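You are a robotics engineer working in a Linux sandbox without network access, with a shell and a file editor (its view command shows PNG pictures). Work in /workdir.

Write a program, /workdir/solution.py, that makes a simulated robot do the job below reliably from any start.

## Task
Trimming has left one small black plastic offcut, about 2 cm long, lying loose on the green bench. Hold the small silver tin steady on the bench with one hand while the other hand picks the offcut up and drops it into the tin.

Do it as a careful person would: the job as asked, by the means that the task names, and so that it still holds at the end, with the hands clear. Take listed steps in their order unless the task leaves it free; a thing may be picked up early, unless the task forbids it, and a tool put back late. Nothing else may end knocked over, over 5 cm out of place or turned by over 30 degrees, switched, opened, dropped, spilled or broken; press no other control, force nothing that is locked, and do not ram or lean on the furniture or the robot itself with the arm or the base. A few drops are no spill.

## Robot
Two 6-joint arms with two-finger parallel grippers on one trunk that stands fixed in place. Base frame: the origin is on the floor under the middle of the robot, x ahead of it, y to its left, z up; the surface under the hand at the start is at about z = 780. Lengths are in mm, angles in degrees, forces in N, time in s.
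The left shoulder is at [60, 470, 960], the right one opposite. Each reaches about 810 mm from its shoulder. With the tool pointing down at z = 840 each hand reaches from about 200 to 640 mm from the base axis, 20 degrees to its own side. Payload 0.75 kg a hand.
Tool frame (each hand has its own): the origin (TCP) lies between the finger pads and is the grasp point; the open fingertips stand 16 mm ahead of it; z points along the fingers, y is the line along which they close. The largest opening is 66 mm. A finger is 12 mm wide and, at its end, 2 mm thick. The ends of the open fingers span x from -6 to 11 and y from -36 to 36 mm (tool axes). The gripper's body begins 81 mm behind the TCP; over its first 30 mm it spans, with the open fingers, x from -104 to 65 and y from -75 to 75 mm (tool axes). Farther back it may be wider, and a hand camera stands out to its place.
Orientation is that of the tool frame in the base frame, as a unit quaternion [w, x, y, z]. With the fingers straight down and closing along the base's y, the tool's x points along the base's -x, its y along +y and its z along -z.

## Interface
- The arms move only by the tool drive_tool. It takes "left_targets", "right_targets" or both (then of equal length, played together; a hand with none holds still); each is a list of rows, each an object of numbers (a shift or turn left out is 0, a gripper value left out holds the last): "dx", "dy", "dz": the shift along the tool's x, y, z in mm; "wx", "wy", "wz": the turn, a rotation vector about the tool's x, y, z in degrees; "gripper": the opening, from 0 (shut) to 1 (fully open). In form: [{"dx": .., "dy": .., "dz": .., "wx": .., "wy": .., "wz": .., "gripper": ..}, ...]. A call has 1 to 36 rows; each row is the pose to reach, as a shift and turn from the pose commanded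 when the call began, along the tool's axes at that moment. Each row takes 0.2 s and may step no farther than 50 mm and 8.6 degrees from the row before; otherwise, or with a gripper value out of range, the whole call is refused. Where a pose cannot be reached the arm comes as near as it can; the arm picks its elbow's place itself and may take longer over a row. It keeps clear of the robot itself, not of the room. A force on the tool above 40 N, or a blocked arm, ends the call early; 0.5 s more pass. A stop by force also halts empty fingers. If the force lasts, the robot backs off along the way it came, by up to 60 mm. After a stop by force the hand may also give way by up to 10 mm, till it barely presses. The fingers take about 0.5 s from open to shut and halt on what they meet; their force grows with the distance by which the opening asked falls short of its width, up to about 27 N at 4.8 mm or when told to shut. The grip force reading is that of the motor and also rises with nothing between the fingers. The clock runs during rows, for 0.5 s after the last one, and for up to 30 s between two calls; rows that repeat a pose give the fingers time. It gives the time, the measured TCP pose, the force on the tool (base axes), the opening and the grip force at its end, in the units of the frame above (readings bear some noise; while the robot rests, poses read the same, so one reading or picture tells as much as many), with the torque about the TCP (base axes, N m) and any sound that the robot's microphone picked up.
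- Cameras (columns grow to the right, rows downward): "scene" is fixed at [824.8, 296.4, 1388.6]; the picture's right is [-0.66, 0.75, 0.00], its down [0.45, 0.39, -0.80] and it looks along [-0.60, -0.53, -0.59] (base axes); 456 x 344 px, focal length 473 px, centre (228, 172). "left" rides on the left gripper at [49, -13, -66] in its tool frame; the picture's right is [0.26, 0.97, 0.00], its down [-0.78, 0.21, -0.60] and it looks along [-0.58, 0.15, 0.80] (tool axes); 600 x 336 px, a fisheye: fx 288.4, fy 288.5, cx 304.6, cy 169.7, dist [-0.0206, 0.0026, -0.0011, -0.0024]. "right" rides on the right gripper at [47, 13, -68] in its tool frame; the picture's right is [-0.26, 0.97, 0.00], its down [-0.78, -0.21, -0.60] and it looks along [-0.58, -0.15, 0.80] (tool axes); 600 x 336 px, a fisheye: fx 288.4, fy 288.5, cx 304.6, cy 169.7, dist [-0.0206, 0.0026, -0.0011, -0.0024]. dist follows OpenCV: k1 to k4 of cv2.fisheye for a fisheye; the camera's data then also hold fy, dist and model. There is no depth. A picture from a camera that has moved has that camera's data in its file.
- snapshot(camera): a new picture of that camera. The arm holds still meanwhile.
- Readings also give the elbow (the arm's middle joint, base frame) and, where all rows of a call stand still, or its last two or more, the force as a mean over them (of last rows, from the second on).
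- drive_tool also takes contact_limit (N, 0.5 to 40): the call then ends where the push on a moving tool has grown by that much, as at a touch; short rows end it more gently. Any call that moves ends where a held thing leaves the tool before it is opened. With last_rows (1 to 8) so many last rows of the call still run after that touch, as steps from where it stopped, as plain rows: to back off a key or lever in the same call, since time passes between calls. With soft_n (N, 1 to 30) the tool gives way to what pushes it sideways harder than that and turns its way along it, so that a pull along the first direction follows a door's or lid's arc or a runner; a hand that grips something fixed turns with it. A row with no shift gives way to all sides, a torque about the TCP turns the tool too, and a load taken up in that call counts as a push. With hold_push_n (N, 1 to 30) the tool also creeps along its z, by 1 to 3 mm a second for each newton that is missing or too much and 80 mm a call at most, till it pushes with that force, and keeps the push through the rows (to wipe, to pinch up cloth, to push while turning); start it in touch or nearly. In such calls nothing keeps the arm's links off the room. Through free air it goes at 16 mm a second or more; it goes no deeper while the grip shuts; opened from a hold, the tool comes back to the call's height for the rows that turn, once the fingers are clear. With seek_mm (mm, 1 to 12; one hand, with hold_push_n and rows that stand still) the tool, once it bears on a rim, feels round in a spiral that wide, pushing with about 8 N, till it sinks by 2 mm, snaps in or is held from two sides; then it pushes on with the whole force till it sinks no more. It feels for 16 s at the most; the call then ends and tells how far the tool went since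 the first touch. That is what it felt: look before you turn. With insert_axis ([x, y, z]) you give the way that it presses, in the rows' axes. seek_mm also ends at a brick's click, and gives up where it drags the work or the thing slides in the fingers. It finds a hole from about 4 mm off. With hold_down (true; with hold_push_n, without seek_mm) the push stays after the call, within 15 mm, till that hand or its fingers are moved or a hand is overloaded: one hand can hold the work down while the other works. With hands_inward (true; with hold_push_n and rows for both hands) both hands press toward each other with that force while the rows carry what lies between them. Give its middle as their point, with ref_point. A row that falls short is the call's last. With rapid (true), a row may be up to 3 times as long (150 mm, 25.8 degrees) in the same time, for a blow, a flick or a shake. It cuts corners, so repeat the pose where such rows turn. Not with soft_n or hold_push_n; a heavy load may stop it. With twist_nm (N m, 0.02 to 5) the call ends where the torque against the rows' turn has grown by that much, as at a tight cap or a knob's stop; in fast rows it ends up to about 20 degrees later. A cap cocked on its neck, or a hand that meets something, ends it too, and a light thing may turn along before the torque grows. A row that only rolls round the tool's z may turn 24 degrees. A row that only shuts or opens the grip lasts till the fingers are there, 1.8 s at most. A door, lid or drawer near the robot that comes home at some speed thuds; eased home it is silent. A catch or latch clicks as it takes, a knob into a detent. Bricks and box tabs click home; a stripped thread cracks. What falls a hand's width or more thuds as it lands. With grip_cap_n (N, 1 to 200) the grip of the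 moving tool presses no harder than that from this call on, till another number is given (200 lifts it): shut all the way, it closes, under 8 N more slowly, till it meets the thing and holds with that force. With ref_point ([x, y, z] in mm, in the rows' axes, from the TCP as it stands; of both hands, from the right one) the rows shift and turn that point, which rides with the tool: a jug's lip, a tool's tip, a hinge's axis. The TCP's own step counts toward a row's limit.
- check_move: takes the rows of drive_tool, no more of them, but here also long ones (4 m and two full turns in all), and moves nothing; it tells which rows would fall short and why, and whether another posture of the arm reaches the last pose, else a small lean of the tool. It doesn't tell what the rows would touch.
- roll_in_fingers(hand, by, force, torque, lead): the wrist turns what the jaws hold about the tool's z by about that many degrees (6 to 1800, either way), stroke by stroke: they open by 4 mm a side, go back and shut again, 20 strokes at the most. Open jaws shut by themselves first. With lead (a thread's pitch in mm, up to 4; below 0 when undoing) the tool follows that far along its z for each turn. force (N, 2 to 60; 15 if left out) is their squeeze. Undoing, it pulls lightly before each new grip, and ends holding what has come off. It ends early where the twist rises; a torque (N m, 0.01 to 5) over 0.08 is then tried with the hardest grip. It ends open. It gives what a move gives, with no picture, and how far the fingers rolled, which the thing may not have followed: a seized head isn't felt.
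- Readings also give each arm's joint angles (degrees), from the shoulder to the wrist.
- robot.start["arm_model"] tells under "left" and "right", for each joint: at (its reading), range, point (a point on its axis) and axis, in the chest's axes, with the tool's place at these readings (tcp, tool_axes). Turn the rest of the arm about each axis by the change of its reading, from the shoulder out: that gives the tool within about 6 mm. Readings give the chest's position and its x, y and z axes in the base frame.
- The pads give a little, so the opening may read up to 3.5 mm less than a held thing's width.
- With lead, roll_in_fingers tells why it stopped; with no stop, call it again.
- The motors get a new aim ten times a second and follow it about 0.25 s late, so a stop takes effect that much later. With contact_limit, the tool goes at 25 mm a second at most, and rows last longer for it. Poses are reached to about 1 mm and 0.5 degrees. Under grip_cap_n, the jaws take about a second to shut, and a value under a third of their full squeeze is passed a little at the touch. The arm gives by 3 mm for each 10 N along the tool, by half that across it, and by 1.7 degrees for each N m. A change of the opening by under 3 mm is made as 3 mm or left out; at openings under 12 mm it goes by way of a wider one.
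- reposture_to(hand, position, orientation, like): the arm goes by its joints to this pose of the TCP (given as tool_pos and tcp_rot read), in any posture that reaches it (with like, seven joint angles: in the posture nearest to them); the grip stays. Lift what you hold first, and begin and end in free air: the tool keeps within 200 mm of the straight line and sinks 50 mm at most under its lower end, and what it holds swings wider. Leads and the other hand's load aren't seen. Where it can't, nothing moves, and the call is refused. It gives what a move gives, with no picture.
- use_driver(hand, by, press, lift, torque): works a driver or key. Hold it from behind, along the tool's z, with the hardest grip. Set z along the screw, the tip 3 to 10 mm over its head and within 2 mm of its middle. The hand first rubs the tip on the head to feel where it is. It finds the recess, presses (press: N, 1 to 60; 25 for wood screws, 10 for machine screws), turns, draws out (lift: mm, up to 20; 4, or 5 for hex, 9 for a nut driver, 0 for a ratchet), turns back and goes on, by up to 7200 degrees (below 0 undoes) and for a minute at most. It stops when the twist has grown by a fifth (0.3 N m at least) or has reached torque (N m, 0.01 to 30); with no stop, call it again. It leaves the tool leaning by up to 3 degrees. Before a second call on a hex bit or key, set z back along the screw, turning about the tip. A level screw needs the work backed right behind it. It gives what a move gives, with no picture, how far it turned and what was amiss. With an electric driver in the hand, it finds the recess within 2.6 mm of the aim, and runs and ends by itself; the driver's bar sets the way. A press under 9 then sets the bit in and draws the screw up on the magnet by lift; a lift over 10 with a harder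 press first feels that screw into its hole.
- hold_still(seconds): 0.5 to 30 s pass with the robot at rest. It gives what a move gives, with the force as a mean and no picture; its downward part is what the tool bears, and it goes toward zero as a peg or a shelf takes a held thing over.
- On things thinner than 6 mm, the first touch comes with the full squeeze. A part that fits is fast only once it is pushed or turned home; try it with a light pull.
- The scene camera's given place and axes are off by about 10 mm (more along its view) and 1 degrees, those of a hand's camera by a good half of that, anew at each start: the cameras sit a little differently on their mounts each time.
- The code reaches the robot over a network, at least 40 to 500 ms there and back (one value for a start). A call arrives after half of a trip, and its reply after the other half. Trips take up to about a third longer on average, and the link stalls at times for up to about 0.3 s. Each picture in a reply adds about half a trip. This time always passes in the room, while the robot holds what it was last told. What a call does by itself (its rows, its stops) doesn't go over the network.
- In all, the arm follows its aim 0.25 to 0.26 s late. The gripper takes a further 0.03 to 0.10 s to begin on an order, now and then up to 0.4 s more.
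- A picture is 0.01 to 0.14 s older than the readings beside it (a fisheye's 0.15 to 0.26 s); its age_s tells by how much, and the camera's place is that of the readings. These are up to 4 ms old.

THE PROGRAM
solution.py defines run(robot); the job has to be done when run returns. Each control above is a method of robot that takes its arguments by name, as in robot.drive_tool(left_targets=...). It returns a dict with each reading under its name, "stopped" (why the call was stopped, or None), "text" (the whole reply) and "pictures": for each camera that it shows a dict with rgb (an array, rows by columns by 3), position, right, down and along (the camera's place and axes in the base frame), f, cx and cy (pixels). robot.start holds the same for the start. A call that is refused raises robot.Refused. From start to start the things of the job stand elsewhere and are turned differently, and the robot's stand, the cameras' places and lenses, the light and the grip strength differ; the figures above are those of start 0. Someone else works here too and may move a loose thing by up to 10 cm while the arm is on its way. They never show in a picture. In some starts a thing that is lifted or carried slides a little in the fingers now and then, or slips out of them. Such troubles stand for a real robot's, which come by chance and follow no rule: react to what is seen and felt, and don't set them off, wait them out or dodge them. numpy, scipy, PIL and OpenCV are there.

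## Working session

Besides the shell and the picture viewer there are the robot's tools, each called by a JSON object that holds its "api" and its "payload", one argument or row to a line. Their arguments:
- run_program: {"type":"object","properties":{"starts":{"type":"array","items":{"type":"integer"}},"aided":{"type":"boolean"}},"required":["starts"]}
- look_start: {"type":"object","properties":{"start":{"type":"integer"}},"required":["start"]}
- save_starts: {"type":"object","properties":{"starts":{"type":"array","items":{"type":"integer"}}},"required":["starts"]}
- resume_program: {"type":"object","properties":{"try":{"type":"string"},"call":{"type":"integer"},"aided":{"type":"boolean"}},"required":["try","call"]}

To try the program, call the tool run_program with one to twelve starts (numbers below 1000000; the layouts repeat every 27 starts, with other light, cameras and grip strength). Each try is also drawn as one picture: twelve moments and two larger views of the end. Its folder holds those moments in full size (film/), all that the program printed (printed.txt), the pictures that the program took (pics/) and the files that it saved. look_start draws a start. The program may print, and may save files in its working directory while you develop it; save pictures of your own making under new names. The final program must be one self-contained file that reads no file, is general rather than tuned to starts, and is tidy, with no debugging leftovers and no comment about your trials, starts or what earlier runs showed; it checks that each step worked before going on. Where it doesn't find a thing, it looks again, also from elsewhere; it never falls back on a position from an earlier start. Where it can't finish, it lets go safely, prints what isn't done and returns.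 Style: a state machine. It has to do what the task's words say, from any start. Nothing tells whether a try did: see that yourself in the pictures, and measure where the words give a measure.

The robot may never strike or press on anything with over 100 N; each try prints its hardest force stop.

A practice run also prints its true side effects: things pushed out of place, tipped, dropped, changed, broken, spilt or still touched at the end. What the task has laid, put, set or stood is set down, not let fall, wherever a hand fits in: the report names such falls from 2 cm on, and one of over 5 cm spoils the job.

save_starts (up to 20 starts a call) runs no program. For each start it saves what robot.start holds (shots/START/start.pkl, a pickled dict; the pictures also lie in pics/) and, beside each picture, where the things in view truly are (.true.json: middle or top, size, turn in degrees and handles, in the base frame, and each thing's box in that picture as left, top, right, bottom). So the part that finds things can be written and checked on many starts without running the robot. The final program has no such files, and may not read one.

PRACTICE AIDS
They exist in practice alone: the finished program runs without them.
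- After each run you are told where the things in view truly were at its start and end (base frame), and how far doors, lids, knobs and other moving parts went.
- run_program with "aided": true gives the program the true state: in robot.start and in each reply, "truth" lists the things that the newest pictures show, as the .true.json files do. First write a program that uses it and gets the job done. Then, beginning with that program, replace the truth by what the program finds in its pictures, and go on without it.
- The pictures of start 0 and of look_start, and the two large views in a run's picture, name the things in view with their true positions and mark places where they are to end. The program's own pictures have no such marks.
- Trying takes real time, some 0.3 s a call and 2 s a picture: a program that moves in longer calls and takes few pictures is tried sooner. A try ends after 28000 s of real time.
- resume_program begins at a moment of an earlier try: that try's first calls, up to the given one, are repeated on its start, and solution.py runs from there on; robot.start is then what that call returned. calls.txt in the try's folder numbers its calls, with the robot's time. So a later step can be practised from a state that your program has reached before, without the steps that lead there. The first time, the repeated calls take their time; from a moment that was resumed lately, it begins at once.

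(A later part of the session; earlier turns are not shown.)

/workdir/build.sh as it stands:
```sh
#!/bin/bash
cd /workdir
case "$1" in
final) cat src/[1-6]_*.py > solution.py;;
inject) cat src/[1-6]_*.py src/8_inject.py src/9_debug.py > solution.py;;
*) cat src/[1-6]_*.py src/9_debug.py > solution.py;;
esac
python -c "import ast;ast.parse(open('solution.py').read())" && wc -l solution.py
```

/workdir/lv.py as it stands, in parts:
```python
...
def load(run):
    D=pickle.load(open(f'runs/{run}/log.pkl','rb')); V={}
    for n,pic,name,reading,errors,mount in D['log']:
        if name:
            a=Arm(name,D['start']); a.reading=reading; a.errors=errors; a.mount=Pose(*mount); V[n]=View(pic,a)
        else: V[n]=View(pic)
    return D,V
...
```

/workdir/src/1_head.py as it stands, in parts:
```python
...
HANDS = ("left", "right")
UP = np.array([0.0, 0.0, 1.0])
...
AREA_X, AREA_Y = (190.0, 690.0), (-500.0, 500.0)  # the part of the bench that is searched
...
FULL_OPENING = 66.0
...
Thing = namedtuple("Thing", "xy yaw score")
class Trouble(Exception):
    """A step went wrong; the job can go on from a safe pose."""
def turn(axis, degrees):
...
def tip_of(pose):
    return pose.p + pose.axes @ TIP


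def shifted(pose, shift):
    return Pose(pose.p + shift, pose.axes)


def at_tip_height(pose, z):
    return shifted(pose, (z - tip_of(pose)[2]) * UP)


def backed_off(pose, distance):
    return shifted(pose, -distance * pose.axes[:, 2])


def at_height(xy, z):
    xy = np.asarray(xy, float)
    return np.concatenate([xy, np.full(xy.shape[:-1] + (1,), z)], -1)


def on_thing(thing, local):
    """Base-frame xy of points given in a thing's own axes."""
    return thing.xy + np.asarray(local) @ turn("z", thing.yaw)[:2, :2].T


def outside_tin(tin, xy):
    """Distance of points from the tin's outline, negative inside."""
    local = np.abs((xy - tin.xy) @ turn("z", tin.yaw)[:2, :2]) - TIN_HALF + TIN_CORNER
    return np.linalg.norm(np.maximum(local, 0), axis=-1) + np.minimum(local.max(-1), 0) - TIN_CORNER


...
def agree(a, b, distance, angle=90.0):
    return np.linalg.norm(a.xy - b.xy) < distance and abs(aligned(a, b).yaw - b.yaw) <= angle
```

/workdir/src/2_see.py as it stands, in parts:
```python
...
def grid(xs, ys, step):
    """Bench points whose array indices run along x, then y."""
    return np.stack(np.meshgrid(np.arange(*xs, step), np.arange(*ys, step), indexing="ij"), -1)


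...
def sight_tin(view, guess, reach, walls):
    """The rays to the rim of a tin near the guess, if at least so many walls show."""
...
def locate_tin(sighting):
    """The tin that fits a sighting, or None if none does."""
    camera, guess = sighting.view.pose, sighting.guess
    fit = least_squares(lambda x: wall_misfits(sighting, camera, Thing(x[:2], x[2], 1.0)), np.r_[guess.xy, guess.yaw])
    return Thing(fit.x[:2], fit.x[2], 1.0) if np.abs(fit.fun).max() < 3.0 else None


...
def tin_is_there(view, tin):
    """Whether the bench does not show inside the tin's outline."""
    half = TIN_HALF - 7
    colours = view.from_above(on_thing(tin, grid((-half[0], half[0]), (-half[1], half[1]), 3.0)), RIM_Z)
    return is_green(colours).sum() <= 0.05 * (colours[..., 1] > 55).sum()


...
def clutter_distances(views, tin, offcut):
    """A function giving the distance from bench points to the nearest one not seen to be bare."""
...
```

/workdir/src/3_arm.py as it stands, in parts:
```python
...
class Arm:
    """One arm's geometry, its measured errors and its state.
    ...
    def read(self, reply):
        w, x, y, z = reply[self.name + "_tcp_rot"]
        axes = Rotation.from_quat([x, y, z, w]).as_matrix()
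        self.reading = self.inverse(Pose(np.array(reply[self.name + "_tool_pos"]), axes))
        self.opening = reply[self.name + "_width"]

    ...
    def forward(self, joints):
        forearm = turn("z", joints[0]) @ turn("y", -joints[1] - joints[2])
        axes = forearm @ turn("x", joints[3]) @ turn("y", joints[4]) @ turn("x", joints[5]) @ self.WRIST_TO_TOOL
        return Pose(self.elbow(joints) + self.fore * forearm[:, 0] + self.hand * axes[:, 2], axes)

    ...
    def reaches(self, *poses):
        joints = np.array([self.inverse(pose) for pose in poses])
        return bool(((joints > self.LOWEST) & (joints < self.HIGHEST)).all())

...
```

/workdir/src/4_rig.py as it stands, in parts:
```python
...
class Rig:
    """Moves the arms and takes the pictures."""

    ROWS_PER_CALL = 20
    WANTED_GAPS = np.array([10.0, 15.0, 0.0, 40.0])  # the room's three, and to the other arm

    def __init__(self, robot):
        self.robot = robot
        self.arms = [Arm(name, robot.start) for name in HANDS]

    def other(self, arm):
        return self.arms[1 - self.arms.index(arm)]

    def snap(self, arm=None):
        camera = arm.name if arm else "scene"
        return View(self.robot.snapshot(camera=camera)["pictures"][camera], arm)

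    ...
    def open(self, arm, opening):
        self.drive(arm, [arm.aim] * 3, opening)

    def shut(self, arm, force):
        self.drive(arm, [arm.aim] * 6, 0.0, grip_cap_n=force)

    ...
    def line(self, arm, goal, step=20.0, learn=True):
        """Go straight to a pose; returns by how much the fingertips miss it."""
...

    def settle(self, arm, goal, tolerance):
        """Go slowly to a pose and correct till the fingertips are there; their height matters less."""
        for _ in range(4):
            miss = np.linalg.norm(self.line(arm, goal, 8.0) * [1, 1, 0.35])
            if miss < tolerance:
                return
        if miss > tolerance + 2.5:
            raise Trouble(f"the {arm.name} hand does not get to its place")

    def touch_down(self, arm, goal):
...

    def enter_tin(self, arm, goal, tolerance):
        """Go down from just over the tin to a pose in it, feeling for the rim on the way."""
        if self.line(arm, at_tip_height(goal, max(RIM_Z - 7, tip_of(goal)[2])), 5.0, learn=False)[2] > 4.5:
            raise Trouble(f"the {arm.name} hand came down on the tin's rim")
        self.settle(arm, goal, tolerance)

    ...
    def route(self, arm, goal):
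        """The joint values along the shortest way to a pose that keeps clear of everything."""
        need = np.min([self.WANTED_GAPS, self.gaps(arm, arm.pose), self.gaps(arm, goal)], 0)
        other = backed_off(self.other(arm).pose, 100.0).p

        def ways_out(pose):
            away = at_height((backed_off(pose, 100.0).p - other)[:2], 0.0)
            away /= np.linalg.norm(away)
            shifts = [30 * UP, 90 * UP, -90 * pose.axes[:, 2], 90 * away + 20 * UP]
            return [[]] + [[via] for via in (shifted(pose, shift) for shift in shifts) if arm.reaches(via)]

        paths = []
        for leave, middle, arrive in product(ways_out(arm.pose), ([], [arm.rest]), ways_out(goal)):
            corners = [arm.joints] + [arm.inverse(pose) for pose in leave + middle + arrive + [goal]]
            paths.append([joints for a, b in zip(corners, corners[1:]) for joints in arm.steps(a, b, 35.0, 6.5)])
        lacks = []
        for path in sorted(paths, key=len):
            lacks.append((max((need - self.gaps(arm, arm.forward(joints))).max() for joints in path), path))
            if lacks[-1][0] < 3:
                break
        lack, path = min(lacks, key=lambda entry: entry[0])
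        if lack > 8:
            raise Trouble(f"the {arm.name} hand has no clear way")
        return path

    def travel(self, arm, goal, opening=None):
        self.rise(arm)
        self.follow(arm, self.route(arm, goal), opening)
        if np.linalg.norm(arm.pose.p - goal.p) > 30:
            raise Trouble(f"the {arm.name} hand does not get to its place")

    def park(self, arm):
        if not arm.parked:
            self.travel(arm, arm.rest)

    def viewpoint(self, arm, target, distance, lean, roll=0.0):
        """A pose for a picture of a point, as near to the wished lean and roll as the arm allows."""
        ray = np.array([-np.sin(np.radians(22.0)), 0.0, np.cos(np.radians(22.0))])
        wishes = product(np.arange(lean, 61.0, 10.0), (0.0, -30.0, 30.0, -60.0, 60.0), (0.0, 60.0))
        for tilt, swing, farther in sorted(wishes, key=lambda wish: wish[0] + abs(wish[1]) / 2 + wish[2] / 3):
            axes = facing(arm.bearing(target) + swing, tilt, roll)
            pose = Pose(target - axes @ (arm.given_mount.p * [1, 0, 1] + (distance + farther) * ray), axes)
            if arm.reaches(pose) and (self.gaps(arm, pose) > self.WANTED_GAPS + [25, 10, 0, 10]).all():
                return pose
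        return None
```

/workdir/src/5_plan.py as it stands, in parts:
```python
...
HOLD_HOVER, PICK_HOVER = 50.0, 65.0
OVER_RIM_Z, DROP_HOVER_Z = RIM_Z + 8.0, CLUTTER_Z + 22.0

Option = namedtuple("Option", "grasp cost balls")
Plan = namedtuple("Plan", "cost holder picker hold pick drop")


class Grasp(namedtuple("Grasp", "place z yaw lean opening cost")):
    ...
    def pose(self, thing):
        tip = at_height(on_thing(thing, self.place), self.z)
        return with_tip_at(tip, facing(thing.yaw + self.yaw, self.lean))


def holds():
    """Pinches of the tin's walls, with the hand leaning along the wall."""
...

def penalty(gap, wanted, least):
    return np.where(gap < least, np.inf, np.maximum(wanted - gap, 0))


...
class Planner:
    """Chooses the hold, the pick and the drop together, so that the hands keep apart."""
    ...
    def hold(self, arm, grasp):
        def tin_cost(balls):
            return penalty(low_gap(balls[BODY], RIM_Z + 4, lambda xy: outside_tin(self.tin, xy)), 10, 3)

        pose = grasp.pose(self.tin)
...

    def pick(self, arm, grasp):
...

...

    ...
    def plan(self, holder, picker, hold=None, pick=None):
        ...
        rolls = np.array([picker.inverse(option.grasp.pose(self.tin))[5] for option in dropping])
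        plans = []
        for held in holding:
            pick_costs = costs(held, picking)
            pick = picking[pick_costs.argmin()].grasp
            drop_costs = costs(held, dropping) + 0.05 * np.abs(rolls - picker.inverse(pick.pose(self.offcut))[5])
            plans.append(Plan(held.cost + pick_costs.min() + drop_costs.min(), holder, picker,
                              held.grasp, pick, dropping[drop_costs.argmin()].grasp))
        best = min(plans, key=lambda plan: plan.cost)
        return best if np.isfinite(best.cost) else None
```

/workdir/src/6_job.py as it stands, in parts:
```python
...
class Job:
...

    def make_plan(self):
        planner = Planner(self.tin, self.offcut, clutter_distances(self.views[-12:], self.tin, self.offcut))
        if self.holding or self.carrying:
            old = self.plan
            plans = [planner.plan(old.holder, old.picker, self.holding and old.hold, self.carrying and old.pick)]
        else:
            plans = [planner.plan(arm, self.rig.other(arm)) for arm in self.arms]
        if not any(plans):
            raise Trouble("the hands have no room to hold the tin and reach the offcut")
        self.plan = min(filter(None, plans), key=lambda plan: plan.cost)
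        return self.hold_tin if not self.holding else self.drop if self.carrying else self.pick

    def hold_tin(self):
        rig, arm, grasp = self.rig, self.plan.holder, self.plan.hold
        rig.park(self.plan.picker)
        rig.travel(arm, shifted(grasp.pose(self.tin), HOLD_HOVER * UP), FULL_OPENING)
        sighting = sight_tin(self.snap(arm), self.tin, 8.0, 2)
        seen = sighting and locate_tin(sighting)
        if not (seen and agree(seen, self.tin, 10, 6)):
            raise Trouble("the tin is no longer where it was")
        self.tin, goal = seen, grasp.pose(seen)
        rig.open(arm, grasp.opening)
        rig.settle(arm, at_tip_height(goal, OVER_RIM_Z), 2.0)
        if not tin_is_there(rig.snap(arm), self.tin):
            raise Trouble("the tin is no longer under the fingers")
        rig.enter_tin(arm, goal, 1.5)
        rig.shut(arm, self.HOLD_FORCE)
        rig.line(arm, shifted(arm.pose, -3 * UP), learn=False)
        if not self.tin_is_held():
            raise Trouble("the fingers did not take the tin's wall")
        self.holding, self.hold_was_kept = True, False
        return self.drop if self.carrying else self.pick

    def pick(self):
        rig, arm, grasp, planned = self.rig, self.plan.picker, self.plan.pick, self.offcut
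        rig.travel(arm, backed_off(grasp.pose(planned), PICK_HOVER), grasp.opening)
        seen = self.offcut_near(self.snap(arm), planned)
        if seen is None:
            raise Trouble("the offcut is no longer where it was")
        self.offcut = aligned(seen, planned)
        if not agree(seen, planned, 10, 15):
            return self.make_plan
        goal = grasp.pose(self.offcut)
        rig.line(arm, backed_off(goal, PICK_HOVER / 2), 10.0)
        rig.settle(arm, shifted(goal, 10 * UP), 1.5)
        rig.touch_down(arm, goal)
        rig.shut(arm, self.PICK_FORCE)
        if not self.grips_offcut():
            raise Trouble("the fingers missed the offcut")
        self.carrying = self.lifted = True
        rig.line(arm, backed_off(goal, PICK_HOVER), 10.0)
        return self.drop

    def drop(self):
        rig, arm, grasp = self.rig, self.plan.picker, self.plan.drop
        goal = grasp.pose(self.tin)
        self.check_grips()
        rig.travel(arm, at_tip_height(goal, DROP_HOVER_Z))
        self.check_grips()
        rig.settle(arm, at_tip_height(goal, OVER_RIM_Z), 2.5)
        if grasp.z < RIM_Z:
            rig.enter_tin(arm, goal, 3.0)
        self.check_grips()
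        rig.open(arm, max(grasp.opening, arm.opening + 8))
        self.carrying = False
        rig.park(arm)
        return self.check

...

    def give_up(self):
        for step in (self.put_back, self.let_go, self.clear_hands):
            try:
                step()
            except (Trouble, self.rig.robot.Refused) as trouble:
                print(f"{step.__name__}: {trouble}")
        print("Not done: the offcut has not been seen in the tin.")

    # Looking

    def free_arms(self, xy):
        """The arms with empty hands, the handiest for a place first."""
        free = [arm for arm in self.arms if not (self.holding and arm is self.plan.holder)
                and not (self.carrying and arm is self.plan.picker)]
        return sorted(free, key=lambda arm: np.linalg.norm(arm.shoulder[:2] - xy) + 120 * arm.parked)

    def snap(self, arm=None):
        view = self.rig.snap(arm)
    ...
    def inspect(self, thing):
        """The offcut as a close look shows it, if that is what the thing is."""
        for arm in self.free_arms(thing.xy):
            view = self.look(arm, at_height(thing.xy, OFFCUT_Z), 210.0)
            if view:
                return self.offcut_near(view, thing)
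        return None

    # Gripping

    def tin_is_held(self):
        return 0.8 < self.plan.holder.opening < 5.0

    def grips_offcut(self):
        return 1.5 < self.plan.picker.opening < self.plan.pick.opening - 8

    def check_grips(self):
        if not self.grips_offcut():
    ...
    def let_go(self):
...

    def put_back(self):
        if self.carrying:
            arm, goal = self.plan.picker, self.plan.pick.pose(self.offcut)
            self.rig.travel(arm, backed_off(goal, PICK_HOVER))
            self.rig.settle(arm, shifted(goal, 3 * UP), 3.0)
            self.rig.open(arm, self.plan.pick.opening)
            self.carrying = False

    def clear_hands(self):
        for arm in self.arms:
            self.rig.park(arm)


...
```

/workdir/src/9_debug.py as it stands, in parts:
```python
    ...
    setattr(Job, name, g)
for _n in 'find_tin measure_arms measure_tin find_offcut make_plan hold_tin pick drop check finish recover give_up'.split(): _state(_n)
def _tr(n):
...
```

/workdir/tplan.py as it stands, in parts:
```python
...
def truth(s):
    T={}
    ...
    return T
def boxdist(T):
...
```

View /workdir/runs/014_start38/film.png

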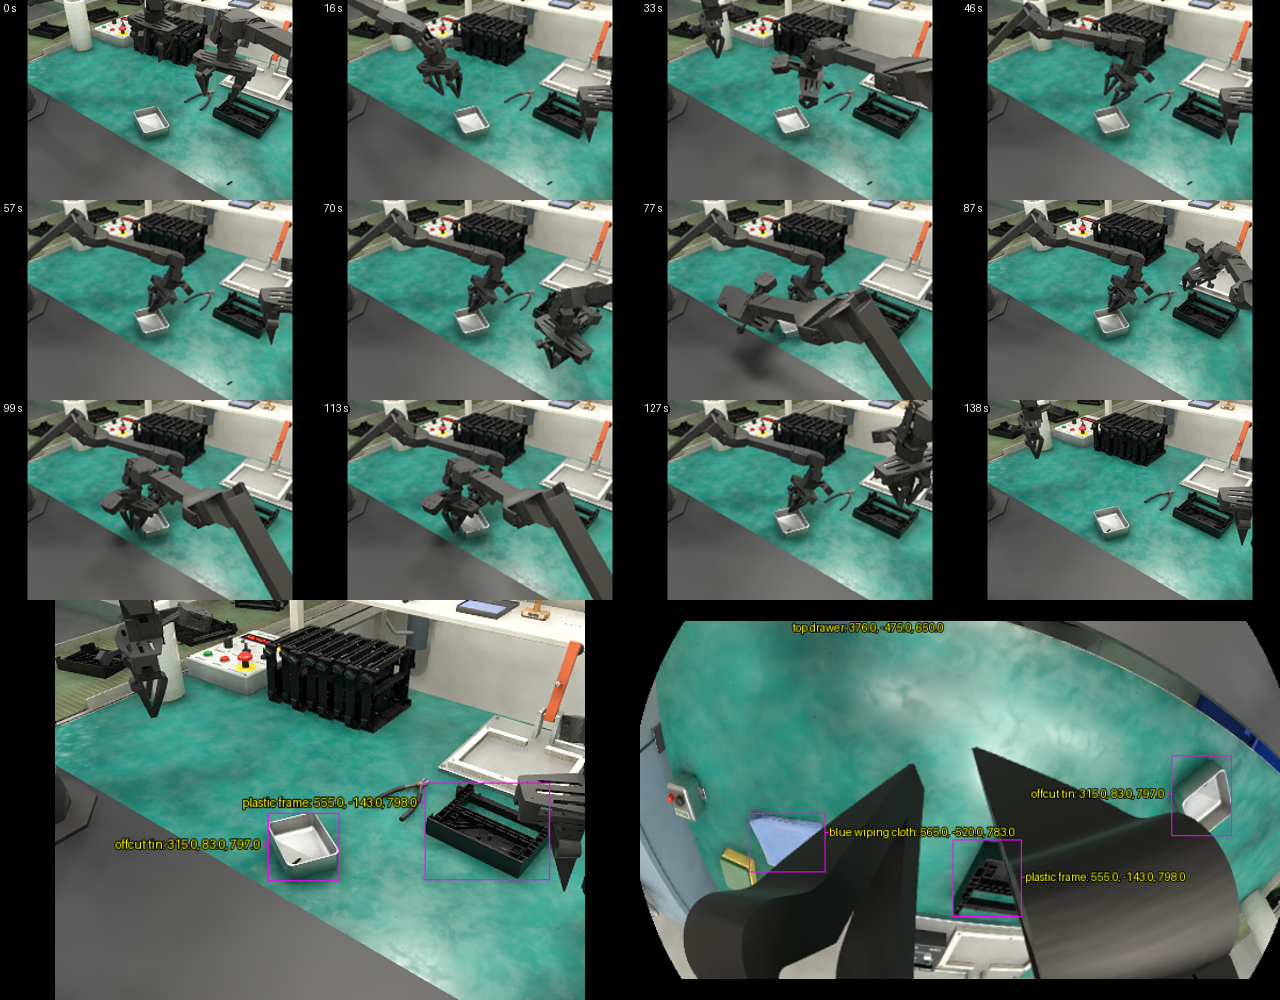

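```bash
cd /workdir && python - <<'E'
def sub(path, old, new):
    s=open(path).read(); assert s.count(old)==1,(path,old,s.count(old)); open(path,'w').write(s.replace(old,new))

sub('src/4_rig.py','''    def settle(self, arm, goal, tolerance):
        """Go slowly to a pose and correct till the fingertips are there; their height matters less."""
        for _ in range(4):
            miss = np.linalg.norm(self.line(arm, goal, 8.0) * [1, 1, 0.35])
            if miss < tolerance:
                return
        if miss > tolerance + 2.5:
            raise Trouble(f"the {arm.name} hand does not get to its place")
''','''    def settle(self, arm, goal):
        """Go slowly to a pose and correct till the fingertips are there; their height matters less."""
        def miss():
            return np.linalg.norm((tip_of(arm.pose) - tip_of(goal)) * [1, 1, 0.4])

        for tolerance in (1.5, 2.0, 2.5, 3.0):
            if miss() < tolerance:
                return
            self.line(arm, goal, 8.0)
        if miss() > 4.5:
            raise Trouble(f"the {arm.name} hand does not get to its place")
''')
sub('src/4_rig.py','def enter_tin(self, arm, goal, tolerance):','def enter_tin(self, arm, goal):')
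sub('src/4_rig.py','self.settle(arm, goal, tolerance)','self.settle(arm, goal)')
sub('src/4_rig.py','WANTED_GAPS = np.array([10.0, 15.0, 0.0, 40.0])','WANTED_GAPS = np.array([10.0, 15.0, 0.0, 32.0])')
sub('src/4_rig.py','self.WANTED_GAPS + [25, 10, 0, 10]','self.WANTED_GAPS + [25, 10, 0, 18]')
sub('src/4_rig.py','''        """The joint values along the shortest way to a pose that keeps clear of everything."""''','''        """The joint values along a short way to a pose that keeps clear of everything."""''')
sub('src/4_rig.py','''            shifts = [30 * UP, 90 * UP, -90 * pose.axes[:, 2], 90 * away + 20 * UP]
            return [[]] + [[via] for via in (shifted(pose, shift) for shift in shifts) if arm.reaches(via)]
''','''            shifts = [30 * UP, 90 * UP, -90 * pose.axes[:, 2], 40 * away, 90 * away + 20 * UP]
            return [[]] + [[via] for via in (shifted(pose, shift) for shift in shifts) if arm.reaches(via)]

        def cost(path):
            """Best is low and well over the bench, where a thing that slips is not lost."""
            x, _, z = np.array([tip_of(arm.forward(joints)) for joints in path]).T
            return len(path) + 0.3 * max(AREA_X[0] + 55 - x.min(), 0) + 0.05 * z.max()
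''')
sub('src/4_rig.py','sorted(paths, key=len)','sorted(paths, key=cost)')

sub('src/5_plan.py','''        best = min(plans, key=lambda plan: plan.cost)
        return best if np.isfinite(best.cost) else None
''','''        return cheapest(plans)

    def plan_roles(self, arms):
        return cheapest([self.plan(*arms), self.plan(*arms[::-1])])

    def slide(self, arms):
        """The best short slide of the tin over bare bench after which there is a plan."""
        footprint = on_thing(self.tin, grid((-60, 61), (-45, 46), 7.5).reshape(-1, 2))
        room = min(outside_tin(self.tin, self.offcut.xy), 20.0)
        slides = []
        for heading in range(0, 360, 45):
            shift = SLIDE * turn("z", heading)[:2, 0]
            there = Planner(self.tin._replace(xy=self.tin.xy + shift), self.offcut, self.clutter)
            if (self.clutter(footprint + shift).min() < 1 or (footprint + shift)[:, 0].min() < AREA_X[0] + 10
                    or min(outside_tin(self.tin, self.offcut.xy - share * shift) for share in (0.3, 0.6, 1)) < room):
                continue
            plan = there.plan_roles(arms)
            for arm, grasp in product(arms if plan else (), holds()):
                option = self.hold(arm, grasp)
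                if option and there.hold(arm, grasp):
                    slides.append(Slide(plan.cost + option.cost, arm, grasp, shift))
        return cheapest(slides)
''')
sub('src/5_plan.py','''def penalty(gap''','''def cheapest(choices):
    return min((choice for choice in choices if choice and np.isfinite(choice.cost)),
               key=lambda choice: choice.cost, default=None)


def penalty(gap''')
sub('src/5_plan.py','''Plan = namedtuple("Plan", "cost holder picker hold pick drop")
''','''Plan = namedtuple("Plan", "cost holder picker hold pick drop")
Slide = namedtuple("Slide", "cost arm hold shift")
''')
sub('src/5_plan.py','''CLUTTER_Z + 22.0
''','''CLUTTER_Z + 22.0
SLIDE = 42.0
''')

s=open('src/6_job.py').read()
a=s.index('    def make_plan(self):'); b=s.index('    def pick(self):')
s=s[:a]+'''    def make_plan(self):
        if self.holding or self.carrying:
            old = self.plan
            plan = self.planner().plan(old.holder, old.picker, self.holding and old.hold, self.carrying and old.pick)
        else:
            plan = self.planner().plan_roles(self.arms)
        if plan:
            self.plan = plan
            return self.hold_tin if not self.holding else self.drop if self.carrying else self.pick
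        if self.holding:
            self.let_go()
            return self.measure_tin
        return self.put_offcut_back if self.carrying else self.make_room

    def make_room(self):
        """Slide the tin a little, to where one hand can hold it while the other works."""
        slide = self.planner().slide(self.arms)
        if slide is None:
            raise Trouble("the hands have no room to hold the tin and reach the offcut")
        self.pinch_tin(slide.arm, slide.hold)
        self.rig.line(slide.arm, shifted(slide.arm.pose, at_height(slide.shift, 0.0)), 4.0)
        self.tin = self.tin._replace(xy=self.tin.xy + slide.shift)
        self.let_go()
        return self.measure_tin

    def hold_tin(self):
        arm = self.plan.holder
        self.pinch_tin(arm, self.plan.hold)
        self.rig.line(arm, shifted(arm.pose, -3 * UP), learn=False)
        self.holding, self.hold_was_kept = True, False
        return self.drop if self.carrying else self.pick

'''+s[b:]
s=s.replace('''    def tin_is_held(self):
        return 0.8 < self.plan.holder.opening < 5.0
''','''    def pinch_tin(self, arm, grasp):
        rig = self.rig
        rig.park(rig.other(arm))
        rig.travel(arm, shifted(grasp.pose(self.tin), HOLD_HOVER * UP), FULL_OPENING)
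        sighting = sight_tin(self.snap(arm), self.tin, 8.0, 2)
        seen = sighting and locate_tin(sighting)
        if not (seen and agree(seen, self.tin, 10, 6)):
            raise Trouble("the tin is no longer where it was")
        self.tin, goal = seen, grasp.pose(seen)
        rig.open(arm, grasp.opening)
        rig.settle(arm, at_tip_height(goal, OVER_RIM_Z))
        if not tin_is_there(rig.snap(arm), self.tin):
            raise Trouble("the tin is no longer under the fingers")
        rig.enter_tin(arm, goal)
        rig.shut(arm, self.HOLD_FORCE)
        if not self.grips_wall(arm):
            raise Trouble("the fingers did not take the tin's wall")

    @staticmethod
    def grips_wall(arm):
        return 0.8 < arm.opening < 5.0
''')
s=s.replace('self.tin_is_held()','self.grips_wall(self.plan.holder)')
s=s.replace('shifted(goal, 10 * UP), 1.5)','shifted(goal, 10 * UP))').replace('OVER_RIM_Z), 2.5)','OVER_RIM_Z))').replace('rig.enter_tin(arm, goal, 3.0)','rig.enter_tin(arm, goal)')
a=s.index('    def put_back(self):'); b=s.index('    def clear_hands(self):')
s=s[:a]+s[b:]
s=s.replace('''    def give_up(self):
        for step in (self.put_back, self.let_go, self.clear_hands):''','''    def put_offcut_back(self):
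        """Set the offcut, if it is in the fingers, down where it was taken."""
        if self.carrying:
            rig, arm, goal = self.rig, self.plan.picker, self.plan.pick.pose(self.offcut)
            rig.travel(arm, backed_off(goal, PICK_HOVER))
            rig.settle(arm, shifted(goal, 3 * UP))
            rig.open(arm, self.plan.pick.opening)
            self.carrying = False
        self.let_go()
        return self.find_offcut

    def give_up(self):
        for step in (self.put_offcut_back, self.let_go, self.clear_hands):''')
s=s.replace('''    # Looking
''','''    # Looking and planning
''')
s=s.replace('''    # Gripping
''','''    def planner(self):
        return Planner(self.tin, self.offcut, clutter_distances(self.views[-12:], self.tin, self.offcut))

    # Gripping
''')
open('src/6_job.py','w').write(s)
sub('src/9_debug.py','make_plan hold_tin','make_plan make_room put_offcut_back hold_tin')
E
cat > src/8_inject.py <<'E'


# ======== fault injection (practice only): no plan the first time, so the tin is slid
def _inject():
    roles = Planner.plan_roles
    st = dict(n=0)
    def plan_roles(self, arms):
        st['n'] += 1
        return None if st['n'] == 1 else roles(self, arms)
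    Planner.plan_roles = plan_roles
_inject()
E
./build.sh inject
cat >> tplan2.py <<'E'
E
python - <<'E'
import os; os.chdir('/workdir')
exec(open('tplan.py').read().split("if __name__")[0])
for s,xy in ((4,(471,232)),(4,(416,235)),(4,(383,242)),(4,(400,280)),(20,(603,164))):
    st=pickle.load(open(f'shots/{s}/start.pkl','rb')); T=truth(s)
    tin=Thing(np.array(xy,float),T['offcut tin']['yaw']+90,1); off=Thing(np.array(T['plastic offcut']['centre'][:2],float),T['plastic offcut']['yaw'],1)
    arms=[Arm(h,st) for h in HANDS]; t0=time.time(); sl=Planner(tin,off,boxdist(T)).slide(arms)
    print(s,xy,sl and (round(sl.cost),sl.arm.name,sl.hold[:4],sl.shift),'%.1f'%(time.time()-t0))
E
```

```text
1307 solution.py
4 (471, 232) None 5.3
4 (416, 235) None 10.9
4 (383, 242) (91, 'left', (array([ 0., 43.]), 797.0, 180, 0), array([-30., -30.])) 11.3
4 (400, 280) None 10.5
20 (603, 164) None 3.2
```

```bash
cd /workdir && ls && wc -l src/*.py && cat build.sh && cat src/1_head.py src/2_see.py
```

```text
base.py
build.sh
cal.pkl
cal2.pkl
fing.pkl
fing.py
fing2.py
kin.py
lv.py
mont.py
pics
rs.sh
runs
shots
solution.py
src
src_v1
start0
summ.py
t1.py
t2.py
t3.py
t4.py
tcal.py
tcal2.py
tcal3.py
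tcol.py
tgreen.py
tp.py
tp2.py
tp3.py
tp4.py
tp5.py
tp6.py
tp7.py
tp8.py
tp9.py
tplan.py
tplan2.py
tplan3.py
  117 src/1_head.py
  308 src/2_see.py
  166 src/3_arm.py
  163 src/4_rig.py
  151 src/5_plan.py
  317 src/6_job.py
   11 src/8_inject.py
   74 src/9_debug.py
 1307 total
#!/bin/bash
cd /workdir
case "$1" in
final) cat src/[1-6]_*.py > solution.py;;
inject) cat src/[1-6]_*.py src/8_inject.py src/9_debug.py > solution.py;;
*) cat src/[1-6]_*.py src/9_debug.py > solution.py;;
esac
python -c "import ast;ast.parse(open('solution.py').read())" && wc -l solution.py
"""Hold the tin with one hand while the other picks the offcut up and drops it in.

One hand pinches a wall of the tin and leans away from it. The other takes the
offcut off the bench with its fingertips and lets it go just over the tin's
floor. Which hand does what, and in which pose, is planned from the pictures.

The job needs about 2 mm of accuracy, so the robot first measures itself: each
hand camera's place from the fingers in its pictures, and each arm's joint
zeros from how the tin's rim looks. Moves make up for the joints' friction.

Lengths are in mm, angles in degrees, places in the base frame.
"""
from collections import namedtuple
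from itertools import product

import cv2
import numpy as np
from scipy.ndimage import map_coordinates
from scipy.optimize import least_squares
from scipy.spatial.distance import cdist
from scipy.spatial.transform import Rotation

HANDS = ("left", "right")
UP = np.array([0.0, 0.0, 1.0])

# The bench and the things of the job.
BENCH_Z = 780.0
AREA_X, AREA_Y = (190.0, 690.0), (-500.0, 500.0)  # the part of the bench that is searched
TIN_HALF = np.array([59.7, 44.7])  # half length and half width of the rim
TIN_CORNER = 12.0
RIM_Z = BENCH_Z + 34.0
OFFCUT_Z = BENCH_Z + 2.7
CLUTTER_Z = BENCH_Z + 40.0  # dark things on the bench are taken to be this tall
TALL_X = 700.0  # tall things stand beyond this

# The robot.
FULL_OPENING = 66.0
TIP = np.array([3.6, 0.0, 16.5])  # the middle of the fingers' ends, in the tool frame
TIP_HALF_WIDTH = 5.0
STAND_X, STAND_Z = 165.0, 835.0  # upper front edge of the robot's stand

Pose = namedtuple("Pose", "p axes")
Thing = namedtuple("Thing", "xy yaw score")


class Trouble(Exception):
    """A step went wrong; the job can go on from a safe pose."""


def turn(axis, degrees):
    c, s = np.cos(np.radians(degrees)), np.sin(np.radians(degrees))
    if axis == "x":
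        return np.array([[1, 0, 0], [0, c, -s], [0, s, c]])
    if axis == "y":
        return np.array([[c, 0, s], [0, 1, 0], [-s, 0, c]])
    return np.array([[c, -s, 0], [s, c, 0], [0, 0, 1]])


def spin(rotation_vector):
    return Rotation.from_rotvec(rotation_vector, degrees=True).as_matrix()


def spin_between(a, b):
    """The rotation vector from axes a to axes b, in a's axes."""
    return Rotation.from_matrix(a.T @ b).as_rotvec(degrees=True)


def facing(yaw, lean=0.0, roll=0.0):
    """Tool axes with the fingers down, then swung forward toward yaw by lean."""
    return turn("z", yaw) @ turn("y", 180.0 - lean) @ turn("z", roll)


def with_tip_at(point, axes):
    return Pose(point - axes @ TIP, axes)


def tip_of(pose):
    return pose.p + pose.axes @ TIP


def shifted(pose, shift):
    return Pose(pose.p + shift, pose.axes)


def at_tip_height(pose, z):
    return shifted(pose, (z - tip_of(pose)[2]) * UP)


def backed_off(pose, distance):
    return shifted(pose, -distance * pose.axes[:, 2])


def at_height(xy, z):
    xy = np.asarray(xy, float)
    return np.concatenate([xy, np.full(xy.shape[:-1] + (1,), z)], -1)


def on_thing(thing, local):
    """Base-frame xy of points given in a thing's own axes."""
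    return thing.xy + np.asarray(local) @ turn("z", thing.yaw)[:2, :2].T


def outside_tin(tin, xy):
    """Distance of points from the tin's outline, negative inside."""
    local = np.abs((xy - tin.xy) @ turn("z", tin.yaw)[:2, :2]) - TIN_HALF + TIN_CORNER
    return np.linalg.norm(np.maximum(local, 0), axis=-1) + np.minimum(local.max(-1), 0) - TIN_CORNER


def aligned(thing, earlier):
    """A two-ended thing with the yaw that is nearest to its earlier one."""
    return thing._replace(yaw=earlier.yaw + (thing.yaw - earlier.yaw + 90) % 180 - 90)


def agree(a, b, distance, angle=90.0):
    return np.linalg.norm(a.xy - b.xy) < distance and abs(aligned(a, b).yaw - b.yaw) <= angle


# ---------------------------------------------------------------- seeing

def project(picture, points):
    """Pixels of points given in the camera's own axes."""
    x, y, z = np.moveaxis(points, -1, 0)
    radius = np.hypot(x, y) + 1e-9
    if "dist" in picture:
        angle = np.minimum(np.arctan2(radius, z), 1.4)
        scale = angle * np.polyval(np.r_[picture["dist"][::-1], 1.0], angle ** 2) / radius
    else:
        scale = 1.0 / np.maximum(z, 1e-3)
    return np.stack([picture["cx"] + picture["f"] * x * scale,
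                     picture["cy"] + picture.get("fy", picture["f"]) * y * scale], -1)


def camera_pose(picture):
    axes = np.stack([picture["right"], picture["down"], picture["along"]], 1)
    return Pose(np.asarray(picture["position"], float), Rotation.from_matrix(axes).as_matrix())


def sample(image, pixels):
    return map_coordinates(image, [pixels[..., 1], pixels[..., 0]], order=1, mode="nearest")


def grid(xs, ys, step):
    """Bench points whose array indices run along x, then y."""
    return np.stack(np.meshgrid(np.arange(*xs, step), np.arange(*ys, step), indexing="ij"), -1)


def steepest_rise(profiles, offsets):
    """Where each profile rises fastest, and whether that is a true peak."""
    slope = np.gradient(profiles, offsets, axis=1)
    best = slope.argmax(1)
    return offsets[best], np.where((best > 0) & (best < len(offsets) - 1), slope.max(1), 0.0)


class View:
    """A picture. One from a hand is placed by what is now known of that arm."""

    def __init__(self, picture, arm=None):
        self.picture, self.arm = picture, arm
        self.reading = arm.reading if arm else None
        self.rgb = picture["rgb"].astype(np.float32)

    @property
    def pose(self):
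        return self.arm.camera(self.reading, self.arm.errors) if self.arm else camera_pose(self.picture)

    def rays(self, points):
        pose = self.pose
        return (points - pose.p) @ pose.axes

    def pixels(self, points):
        return project(self.picture, self.rays(points))

    def shows(self, pixels):
        height, width = self.rgb.shape[:2]
        return ((pixels >= 1) & (pixels <= [width - 2, height - 2])).all(-1)

    def from_above(self, points, z):
        """The colours of a grid of points at height z; black where out of view."""
        pixels = self.pixels(at_height(points, z))
        colours = cv2.remap(self.rgb, pixels.astype(np.float32), None, cv2.INTER_LINEAR)
        return colours * self.shows(pixels)[..., None]


def finger_outline(opening):
    """Points and tangents of the fingertips' outline as the hand's own camera sees it."""
    corners = np.array([[14.0, 12.8, -10.0], [8.6, 1.7, 16.5], [8.6, 0.0, 16.5],
                        [-1.3, 0.0, 16.5], [-10.4, 2.4, -10.0]]) + [0, opening / 2, 0]
    points, tangents, sides = [], [], []
    for side in (-1, 1):
        line = corners * [1, side, 1]
        for a, b, count in zip(line, line[1:], (12, 1, 8, 12)):
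            points += [a + (b - a) * (i + 0.5) / count for i in range(count)]
            tangents += [(b - a) / np.linalg.norm(b - a)] * count
            sides += [side] * count
    return np.array(points), np.array(tangents), np.array(sides)


def fit_mount(pictures, given, opening):
    """The camera's true pose in the tool frame, from where its pictures show the fingers.

    The fingers stay dark in every picture while the background changes, so the
    brightest value of each pixel gives their clean silhouette. Returns the pose
    and the share of the outline that fits.
    """
    lens = pictures[0]
    bright = np.max([p["rgb"].max(2) for p in pictures], 0).astype(np.float32)
    points, tangents, sides = finger_outline(opening)

    def mount(error):
        return Pose(given.p + given.axes @ error[:3], given.axes @ spin(error[3:]))

    def pixels(error, where=points):
        pose = mount(error)
        return project(lens, (where - pose.p) @ pose.axes)

    def normals(error):
        along = pixels(error, points + 0.1 * tangents) - pixels(error)
        along /= np.linalg.norm(along, axis=1, keepdims=True)
        return along[:, ::-1] * [-1, 1] * sides[:, None]

    across, depth = np.arange(-18.0, 18.1, 1.5), np.arange(-32.0, 32.1, 2.0)
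    shifts = np.array(list(product(across, across, depth)))
    tried = project(lens, (points - given.p) @ given.axes - shifts[:, None])
    level = np.log(cv2.GaussianBlur(bright, (0, 0), 1.5) + 10)
    out = 4 * normals(np.zeros(6))
    contrast = np.clip(sample(level, tried + out) - sample(level, tried - out), -0.5, 0.7)
    error = np.r_[shifts[contrast.mean(1).argmax()], 0.0, 0.0, 0.0]

    smooth = cv2.GaussianBlur(bright, (0, 0), 0.7)
    for reach in (7, 4, 3):
        here, out = pixels(error), normals(error)
        offsets = np.arange(-reach, reach + 0.01, 0.25)
        found, slope = steepest_rise(sample(smooth, here[:, None] + offsets[:, None] * out[:, None]), offsets)
        edges, good = here + found[:, None] * out, slope > 5

        def misfit(e):
            return ((pixels(e) - edges) * out).sum(1)[good]

        error = least_squares(lambda e: np.r_[misfit(e), e / [6, 6, 12, 0.5, 0.5, 0.5]],
                              error, loss="soft_l1").x
    return mount(error), (np.abs(misfit(error)) < 1.2).sum() / len(points)


def guess_tin(view, near=None):
    """The best match for a bright rim round a grey inside, near a place or anywhere."""
    step = 2.0
    if near is None:
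        points = grid((AREA_X[0] - 40, AREA_X[1] + 20), AREA_Y, step)
    else:
        points = near + grid((-200, 200), (-200, 200), step)
    red, green, _ = cv2.split(view.from_above(points, RIM_Z))
    grey = np.clip((red / (green + 1) - 0.72) / 0.12, 0, 1) * np.clip((red - 50) / 30, 0, 1)
    rim = cv2.dilate(red, np.ones((3, 3), np.uint8))

    def moved(image, shift):
        matrix = np.array([[1, 0, -shift[1] / step], [0, 1, -shift[0] / step]])
        return cv2.warpAffine(image, matrix, image.shape[::-1])

    def mean_over(image, corners):
        kernel = np.zeros((81, 81), np.float32)
        cv2.fillConvexPoly(kernel, np.round(np.asarray(corners)[:, ::-1] / step + 40).astype(np.int32), 1.0)
        return cv2.filter2D(image, -1, kernel / kernel.sum(), borderType=cv2.BORDER_CONSTANT)

    best = Thing(np.zeros(2), 0.0, -1.0)
    for yaw in np.arange(0.0, 180.0, 6.0):
        axes, edge = turn("z", yaw)[:2, :2], 0.0
        for axis, sign in product((0, 1), (-1, 1)):
            normal = sign * axes[:, axis]
            drop = np.clip((rim - moved(red, 5.5 * normal) - 18) / 30, 0, 1) * np.clip((rim - 70) / 30, 0, 1)
            drop *= moved(green, 7 * normal) > 1
            middle = normal * (TIN_HALF[axis] - 1.5)
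            half = axes[:, 1 - axis] * (TIN_HALF[1 - axis] - TIN_CORNER)
            edge = edge + mean_over(drop, [middle - half, middle + half]) / 4
        inside = (TIN_HALF - 5) * np.array([[1, 1], [1, -1], [-1, -1], [-1, 1]]) @ axes.T
        score = np.sqrt(np.maximum(edge * mean_over(grey, inside), 0))
        cell = np.unravel_index(score.argmax(), score.shape)
        if score[cell] > best.score:
            best = Thing(points[cell], yaw, float(score[cell]))
    return best


def trace_wall(view, tin, normal, reach):
    """The outer edge of one wall's rim, near where it is expected: two points on it, or None."""
    along, step = normal[::-1], 0.25
    span = abs(along @ TIN_HALF) - TIN_CORNER - 2
    places = np.arange(-span, span + 0.1, 2.0)
    depths = np.arange(-reach - 3, reach + 26, step)

    def point(place, depth):
        local = normal * TIN_HALF + np.multiply.outer(place, along) - np.multiply.outer(depth, normal)
        return at_height(on_thing(tin, local), RIM_Z)

    pixels = view.pixels(point(*np.meshgrid(places, depths, indexing="ij")))
    level, green = (sample(cv2.GaussianBlur(view.rgb[..., colour], (0, 0), 0.6), pixels) for colour in (0, 1))
    shown = view.shows(pixels)
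    finger = (green < 80) & (green < 1.15 * level + 9)

    def at(offset, values=level):
        return np.roll(values, -int(offset / step), axis=1)

    # From outside in: the bench, the bright rim, the wall's grey inner face if it shows, the bright floor.
    to_wall = point(0.0, 0.0) - view.pose.p
    slant = (to_wall[:2] @ (on_thing(tin, normal) - tin.xy)) / -to_wall[2]
    floor = 6 + 24 * slant
    face = at(min((2.5 + floor) / 2, 5.5))
    response = np.clip((at(1.25) - at(-2.0)) / 70, 0, 1) * np.clip(at(1.25) / 150, 0, 1)
    if floor > 3.5:
        response += np.clip((at(1.25) - face) / 40, 0, 1)
    if 3.5 < floor < 20:
        response += 0.7 * np.clip((at(1.1 * floor + 2.5) - face) / 60, 0, 1)
    response *= shown & ~(at(-2.0, finger) & at(-3.0, finger))

    ends = np.array([(a, b) for a, b in product(np.arange(-reach, reach + 0.1, 0.5), repeat=2)
                     if abs(a - b) < 0.3 * span])
    lines = ends[:, :1] + (ends[:, 1:] - ends[:, :1]) * np.linspace(0, 1, len(places))
    cells = np.round((lines - depths[0]) / step).astype(int)
    rows = np.arange(len(places))
    line = cells[response[rows, cells].mean(1).argmax()]

    near = np.arange(-10, 11)
    found, slope = steepest_rise(level[rows[:, None], line[:, None] + near], near * step)
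    edges = depths[line] + found
    good = (slope > 8) & (response[rows, line] > 0.4) & shown[rows[:, None], line[:, None] + near].all(1)
    for tolerance in (1.5, 0.9, 0.7):
        if good.sum() < 10:
            return None
        fit = np.polyfit(places[good], edges[good], 1)
        good &= np.abs(np.polyval(fit, places) - edges) < tolerance
    if good.sum() < 10:
        return None
    two = np.percentile(places[good], [15, 85])
    return point(two, np.polyval(fit, two))


Sighting = namedtuple("Sighting", "view guess rays normals weights")


def sight_tin(view, guess, reach, walls):
    """The rays to the rim of a tin near the guess, if at least so many walls show."""
    points, normals = [], []
    for normal in ([1.0, 0.0], [-1.0, 0.0], [0.0, 1.0], [0.0, -1.0]):
        ends = trace_wall(view, guess, np.array(normal), reach)
        if ends is not None:
            points += list(ends)
            normals += [normal] * 2
    if len(points) < 2 * walls or np.linalg.matrix_rank(normals) < 2:
        return None
    points, normals = np.array(points), np.array(normals)
    across = at_height(on_thing(guess, normals) - guess.xy, 0.0)
    pixels_per_mm = np.linalg.norm(view.pixels(points + across) - view.pixels(points), axis=1)
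    return Sighting(view, guess, view.rays(points), normals, 1 / np.hypot(0.4 / pixels_per_mm, 0.3))


def wall_misfits(sighting, camera, tin):
    """How far outside a tin's walls a sighting's rays meet the height of the rim."""
    rays = sighting.rays @ camera.axes.T
    xy = camera.p[:2] + rays[:, :2] * (RIM_Z - camera.p[2]) / rays[:, 2:]
    local = (xy - tin.xy) @ turn("z", tin.yaw)[:2, :2] - sighting.normals * TIN_HALF
    return (local * sighting.normals).sum(1)


def locate_tin(sighting):
    """The tin that fits a sighting, or None if none does."""
    camera, guess = sighting.view.pose, sighting.guess
    fit = least_squares(lambda x: wall_misfits(sighting, camera, Thing(x[:2], x[2], 1.0)), np.r_[guess.xy, guess.yaw])
    return Thing(fit.x[:2], fit.x[2], 1.0) if np.abs(fit.fun).max() < 3.0 else None


def is_green(colours):
    red, green, _ = cv2.split(colours)
    return (green > 1.15 * red + 8) & (green > 55)


def tin_is_there(view, tin):
    """Whether the bench does not show inside the tin's outline."""
    half = TIN_HALF - 7
    colours = view.from_above(on_thing(tin, grid((-half[0], half[0]), (-half[1], half[1]), 3.0)), RIM_Z)
    return is_green(colours).sum() <= 0.05 * (colours[..., 1] > 55).sum()


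def find_offcuts(view, tin):
    """Small dark bars that lie by themselves on the bench or in the tin, the likeliest first."""
    points = grid(AREA_X, AREA_Y, 1.0)
    colours = cv2.GaussianBlur(view.from_above(points, OFFCUT_Z), (0, 0), 0.7)
    level = colours[..., 1]
    ground = cv2.morphologyEx(level, cv2.MORPH_CLOSE, cv2.getStructuringElement(cv2.MORPH_ELLIPSE, (17, 17)))
    ratio = (level + 1) / (ground + 1)
    count, labels, boxes, _ = cv2.connectedComponentsWithStats(((ratio < 0.68) & (ground > 45)).astype(np.uint8))
    found = []
    for label in range(1, count):
        left, top, width, height, area = boxes[label]
        if area < 20 or max(width, height) > 36:
            continue
        window = np.s_[max(top - 10, 0):top + height + 10, max(left - 10, 0):left + width + 10]
        blob = labels[window] == label
        darkness = np.percentile(ratio[window][blob], 15)
        core = blob & (ratio[window] < (1 + darkness) / 2)
        xy = points[window][core]
        spread, axes = np.linalg.eigh(np.cov(xy.T))
        thickness, length = np.sqrt(12 * np.maximum(spread, 0))
        distance = cv2.distanceTransform((~blob).astype(np.uint8), cv2.DIST_L2, 3)
        ring = colours[window][(distance > 3) & (distance < 9)]
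        alone = np.mean(ring[:, 1] > 1.25 * np.median(level[window][core]) + 6)
        green = np.mean(ring[:, 1] > 1.04 * ring[:, 0])
        in_tin = tin is not None and outside_tin(tin, xy.mean(0)) < 0
        likeness = np.exp(-((length - 18.5) / 7) ** 2 - ((thickness - 6) / 4.5) ** 2)
        if alone > 0.9 and (in_tin or green > 0.4) and likeness > 0.3 and length > 1.5 * thickness:
            yaw = np.degrees(np.arctan2(axes[1, 1], axes[0, 1]))
            found.append(Thing(xy.mean(0), yaw, likeness * min(1.0, (1 - darkness) / 0.55)))
    return sorted(found, key=lambda thing: -thing.score)


def clutter_distances(views, tin, offcut):
    """A function giving the distance from bench points to the nearest one not seen to be bare."""
    step = 2.0
    points = grid((AREA_X[0] - 60, AREA_X[1] + 100), AREA_Y, step)
    bare = (outside_tin(tin, points) < 4) | (np.linalg.norm(points - offcut.xy, axis=-1) < 15)
    for view in views:
        colours = view.from_above(points, BENCH_Z)
        bare |= is_green(colours) | (colours[..., 1] > 135)
    bare = cv2.medianBlur(bare.astype(np.uint8), 3)
    distances = step * cv2.distanceTransform(bare, cv2.DIST_L2, 5)
    return lambda xy: sample(distances, (xy - points[0, 0])[..., ::-1] / step)
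```

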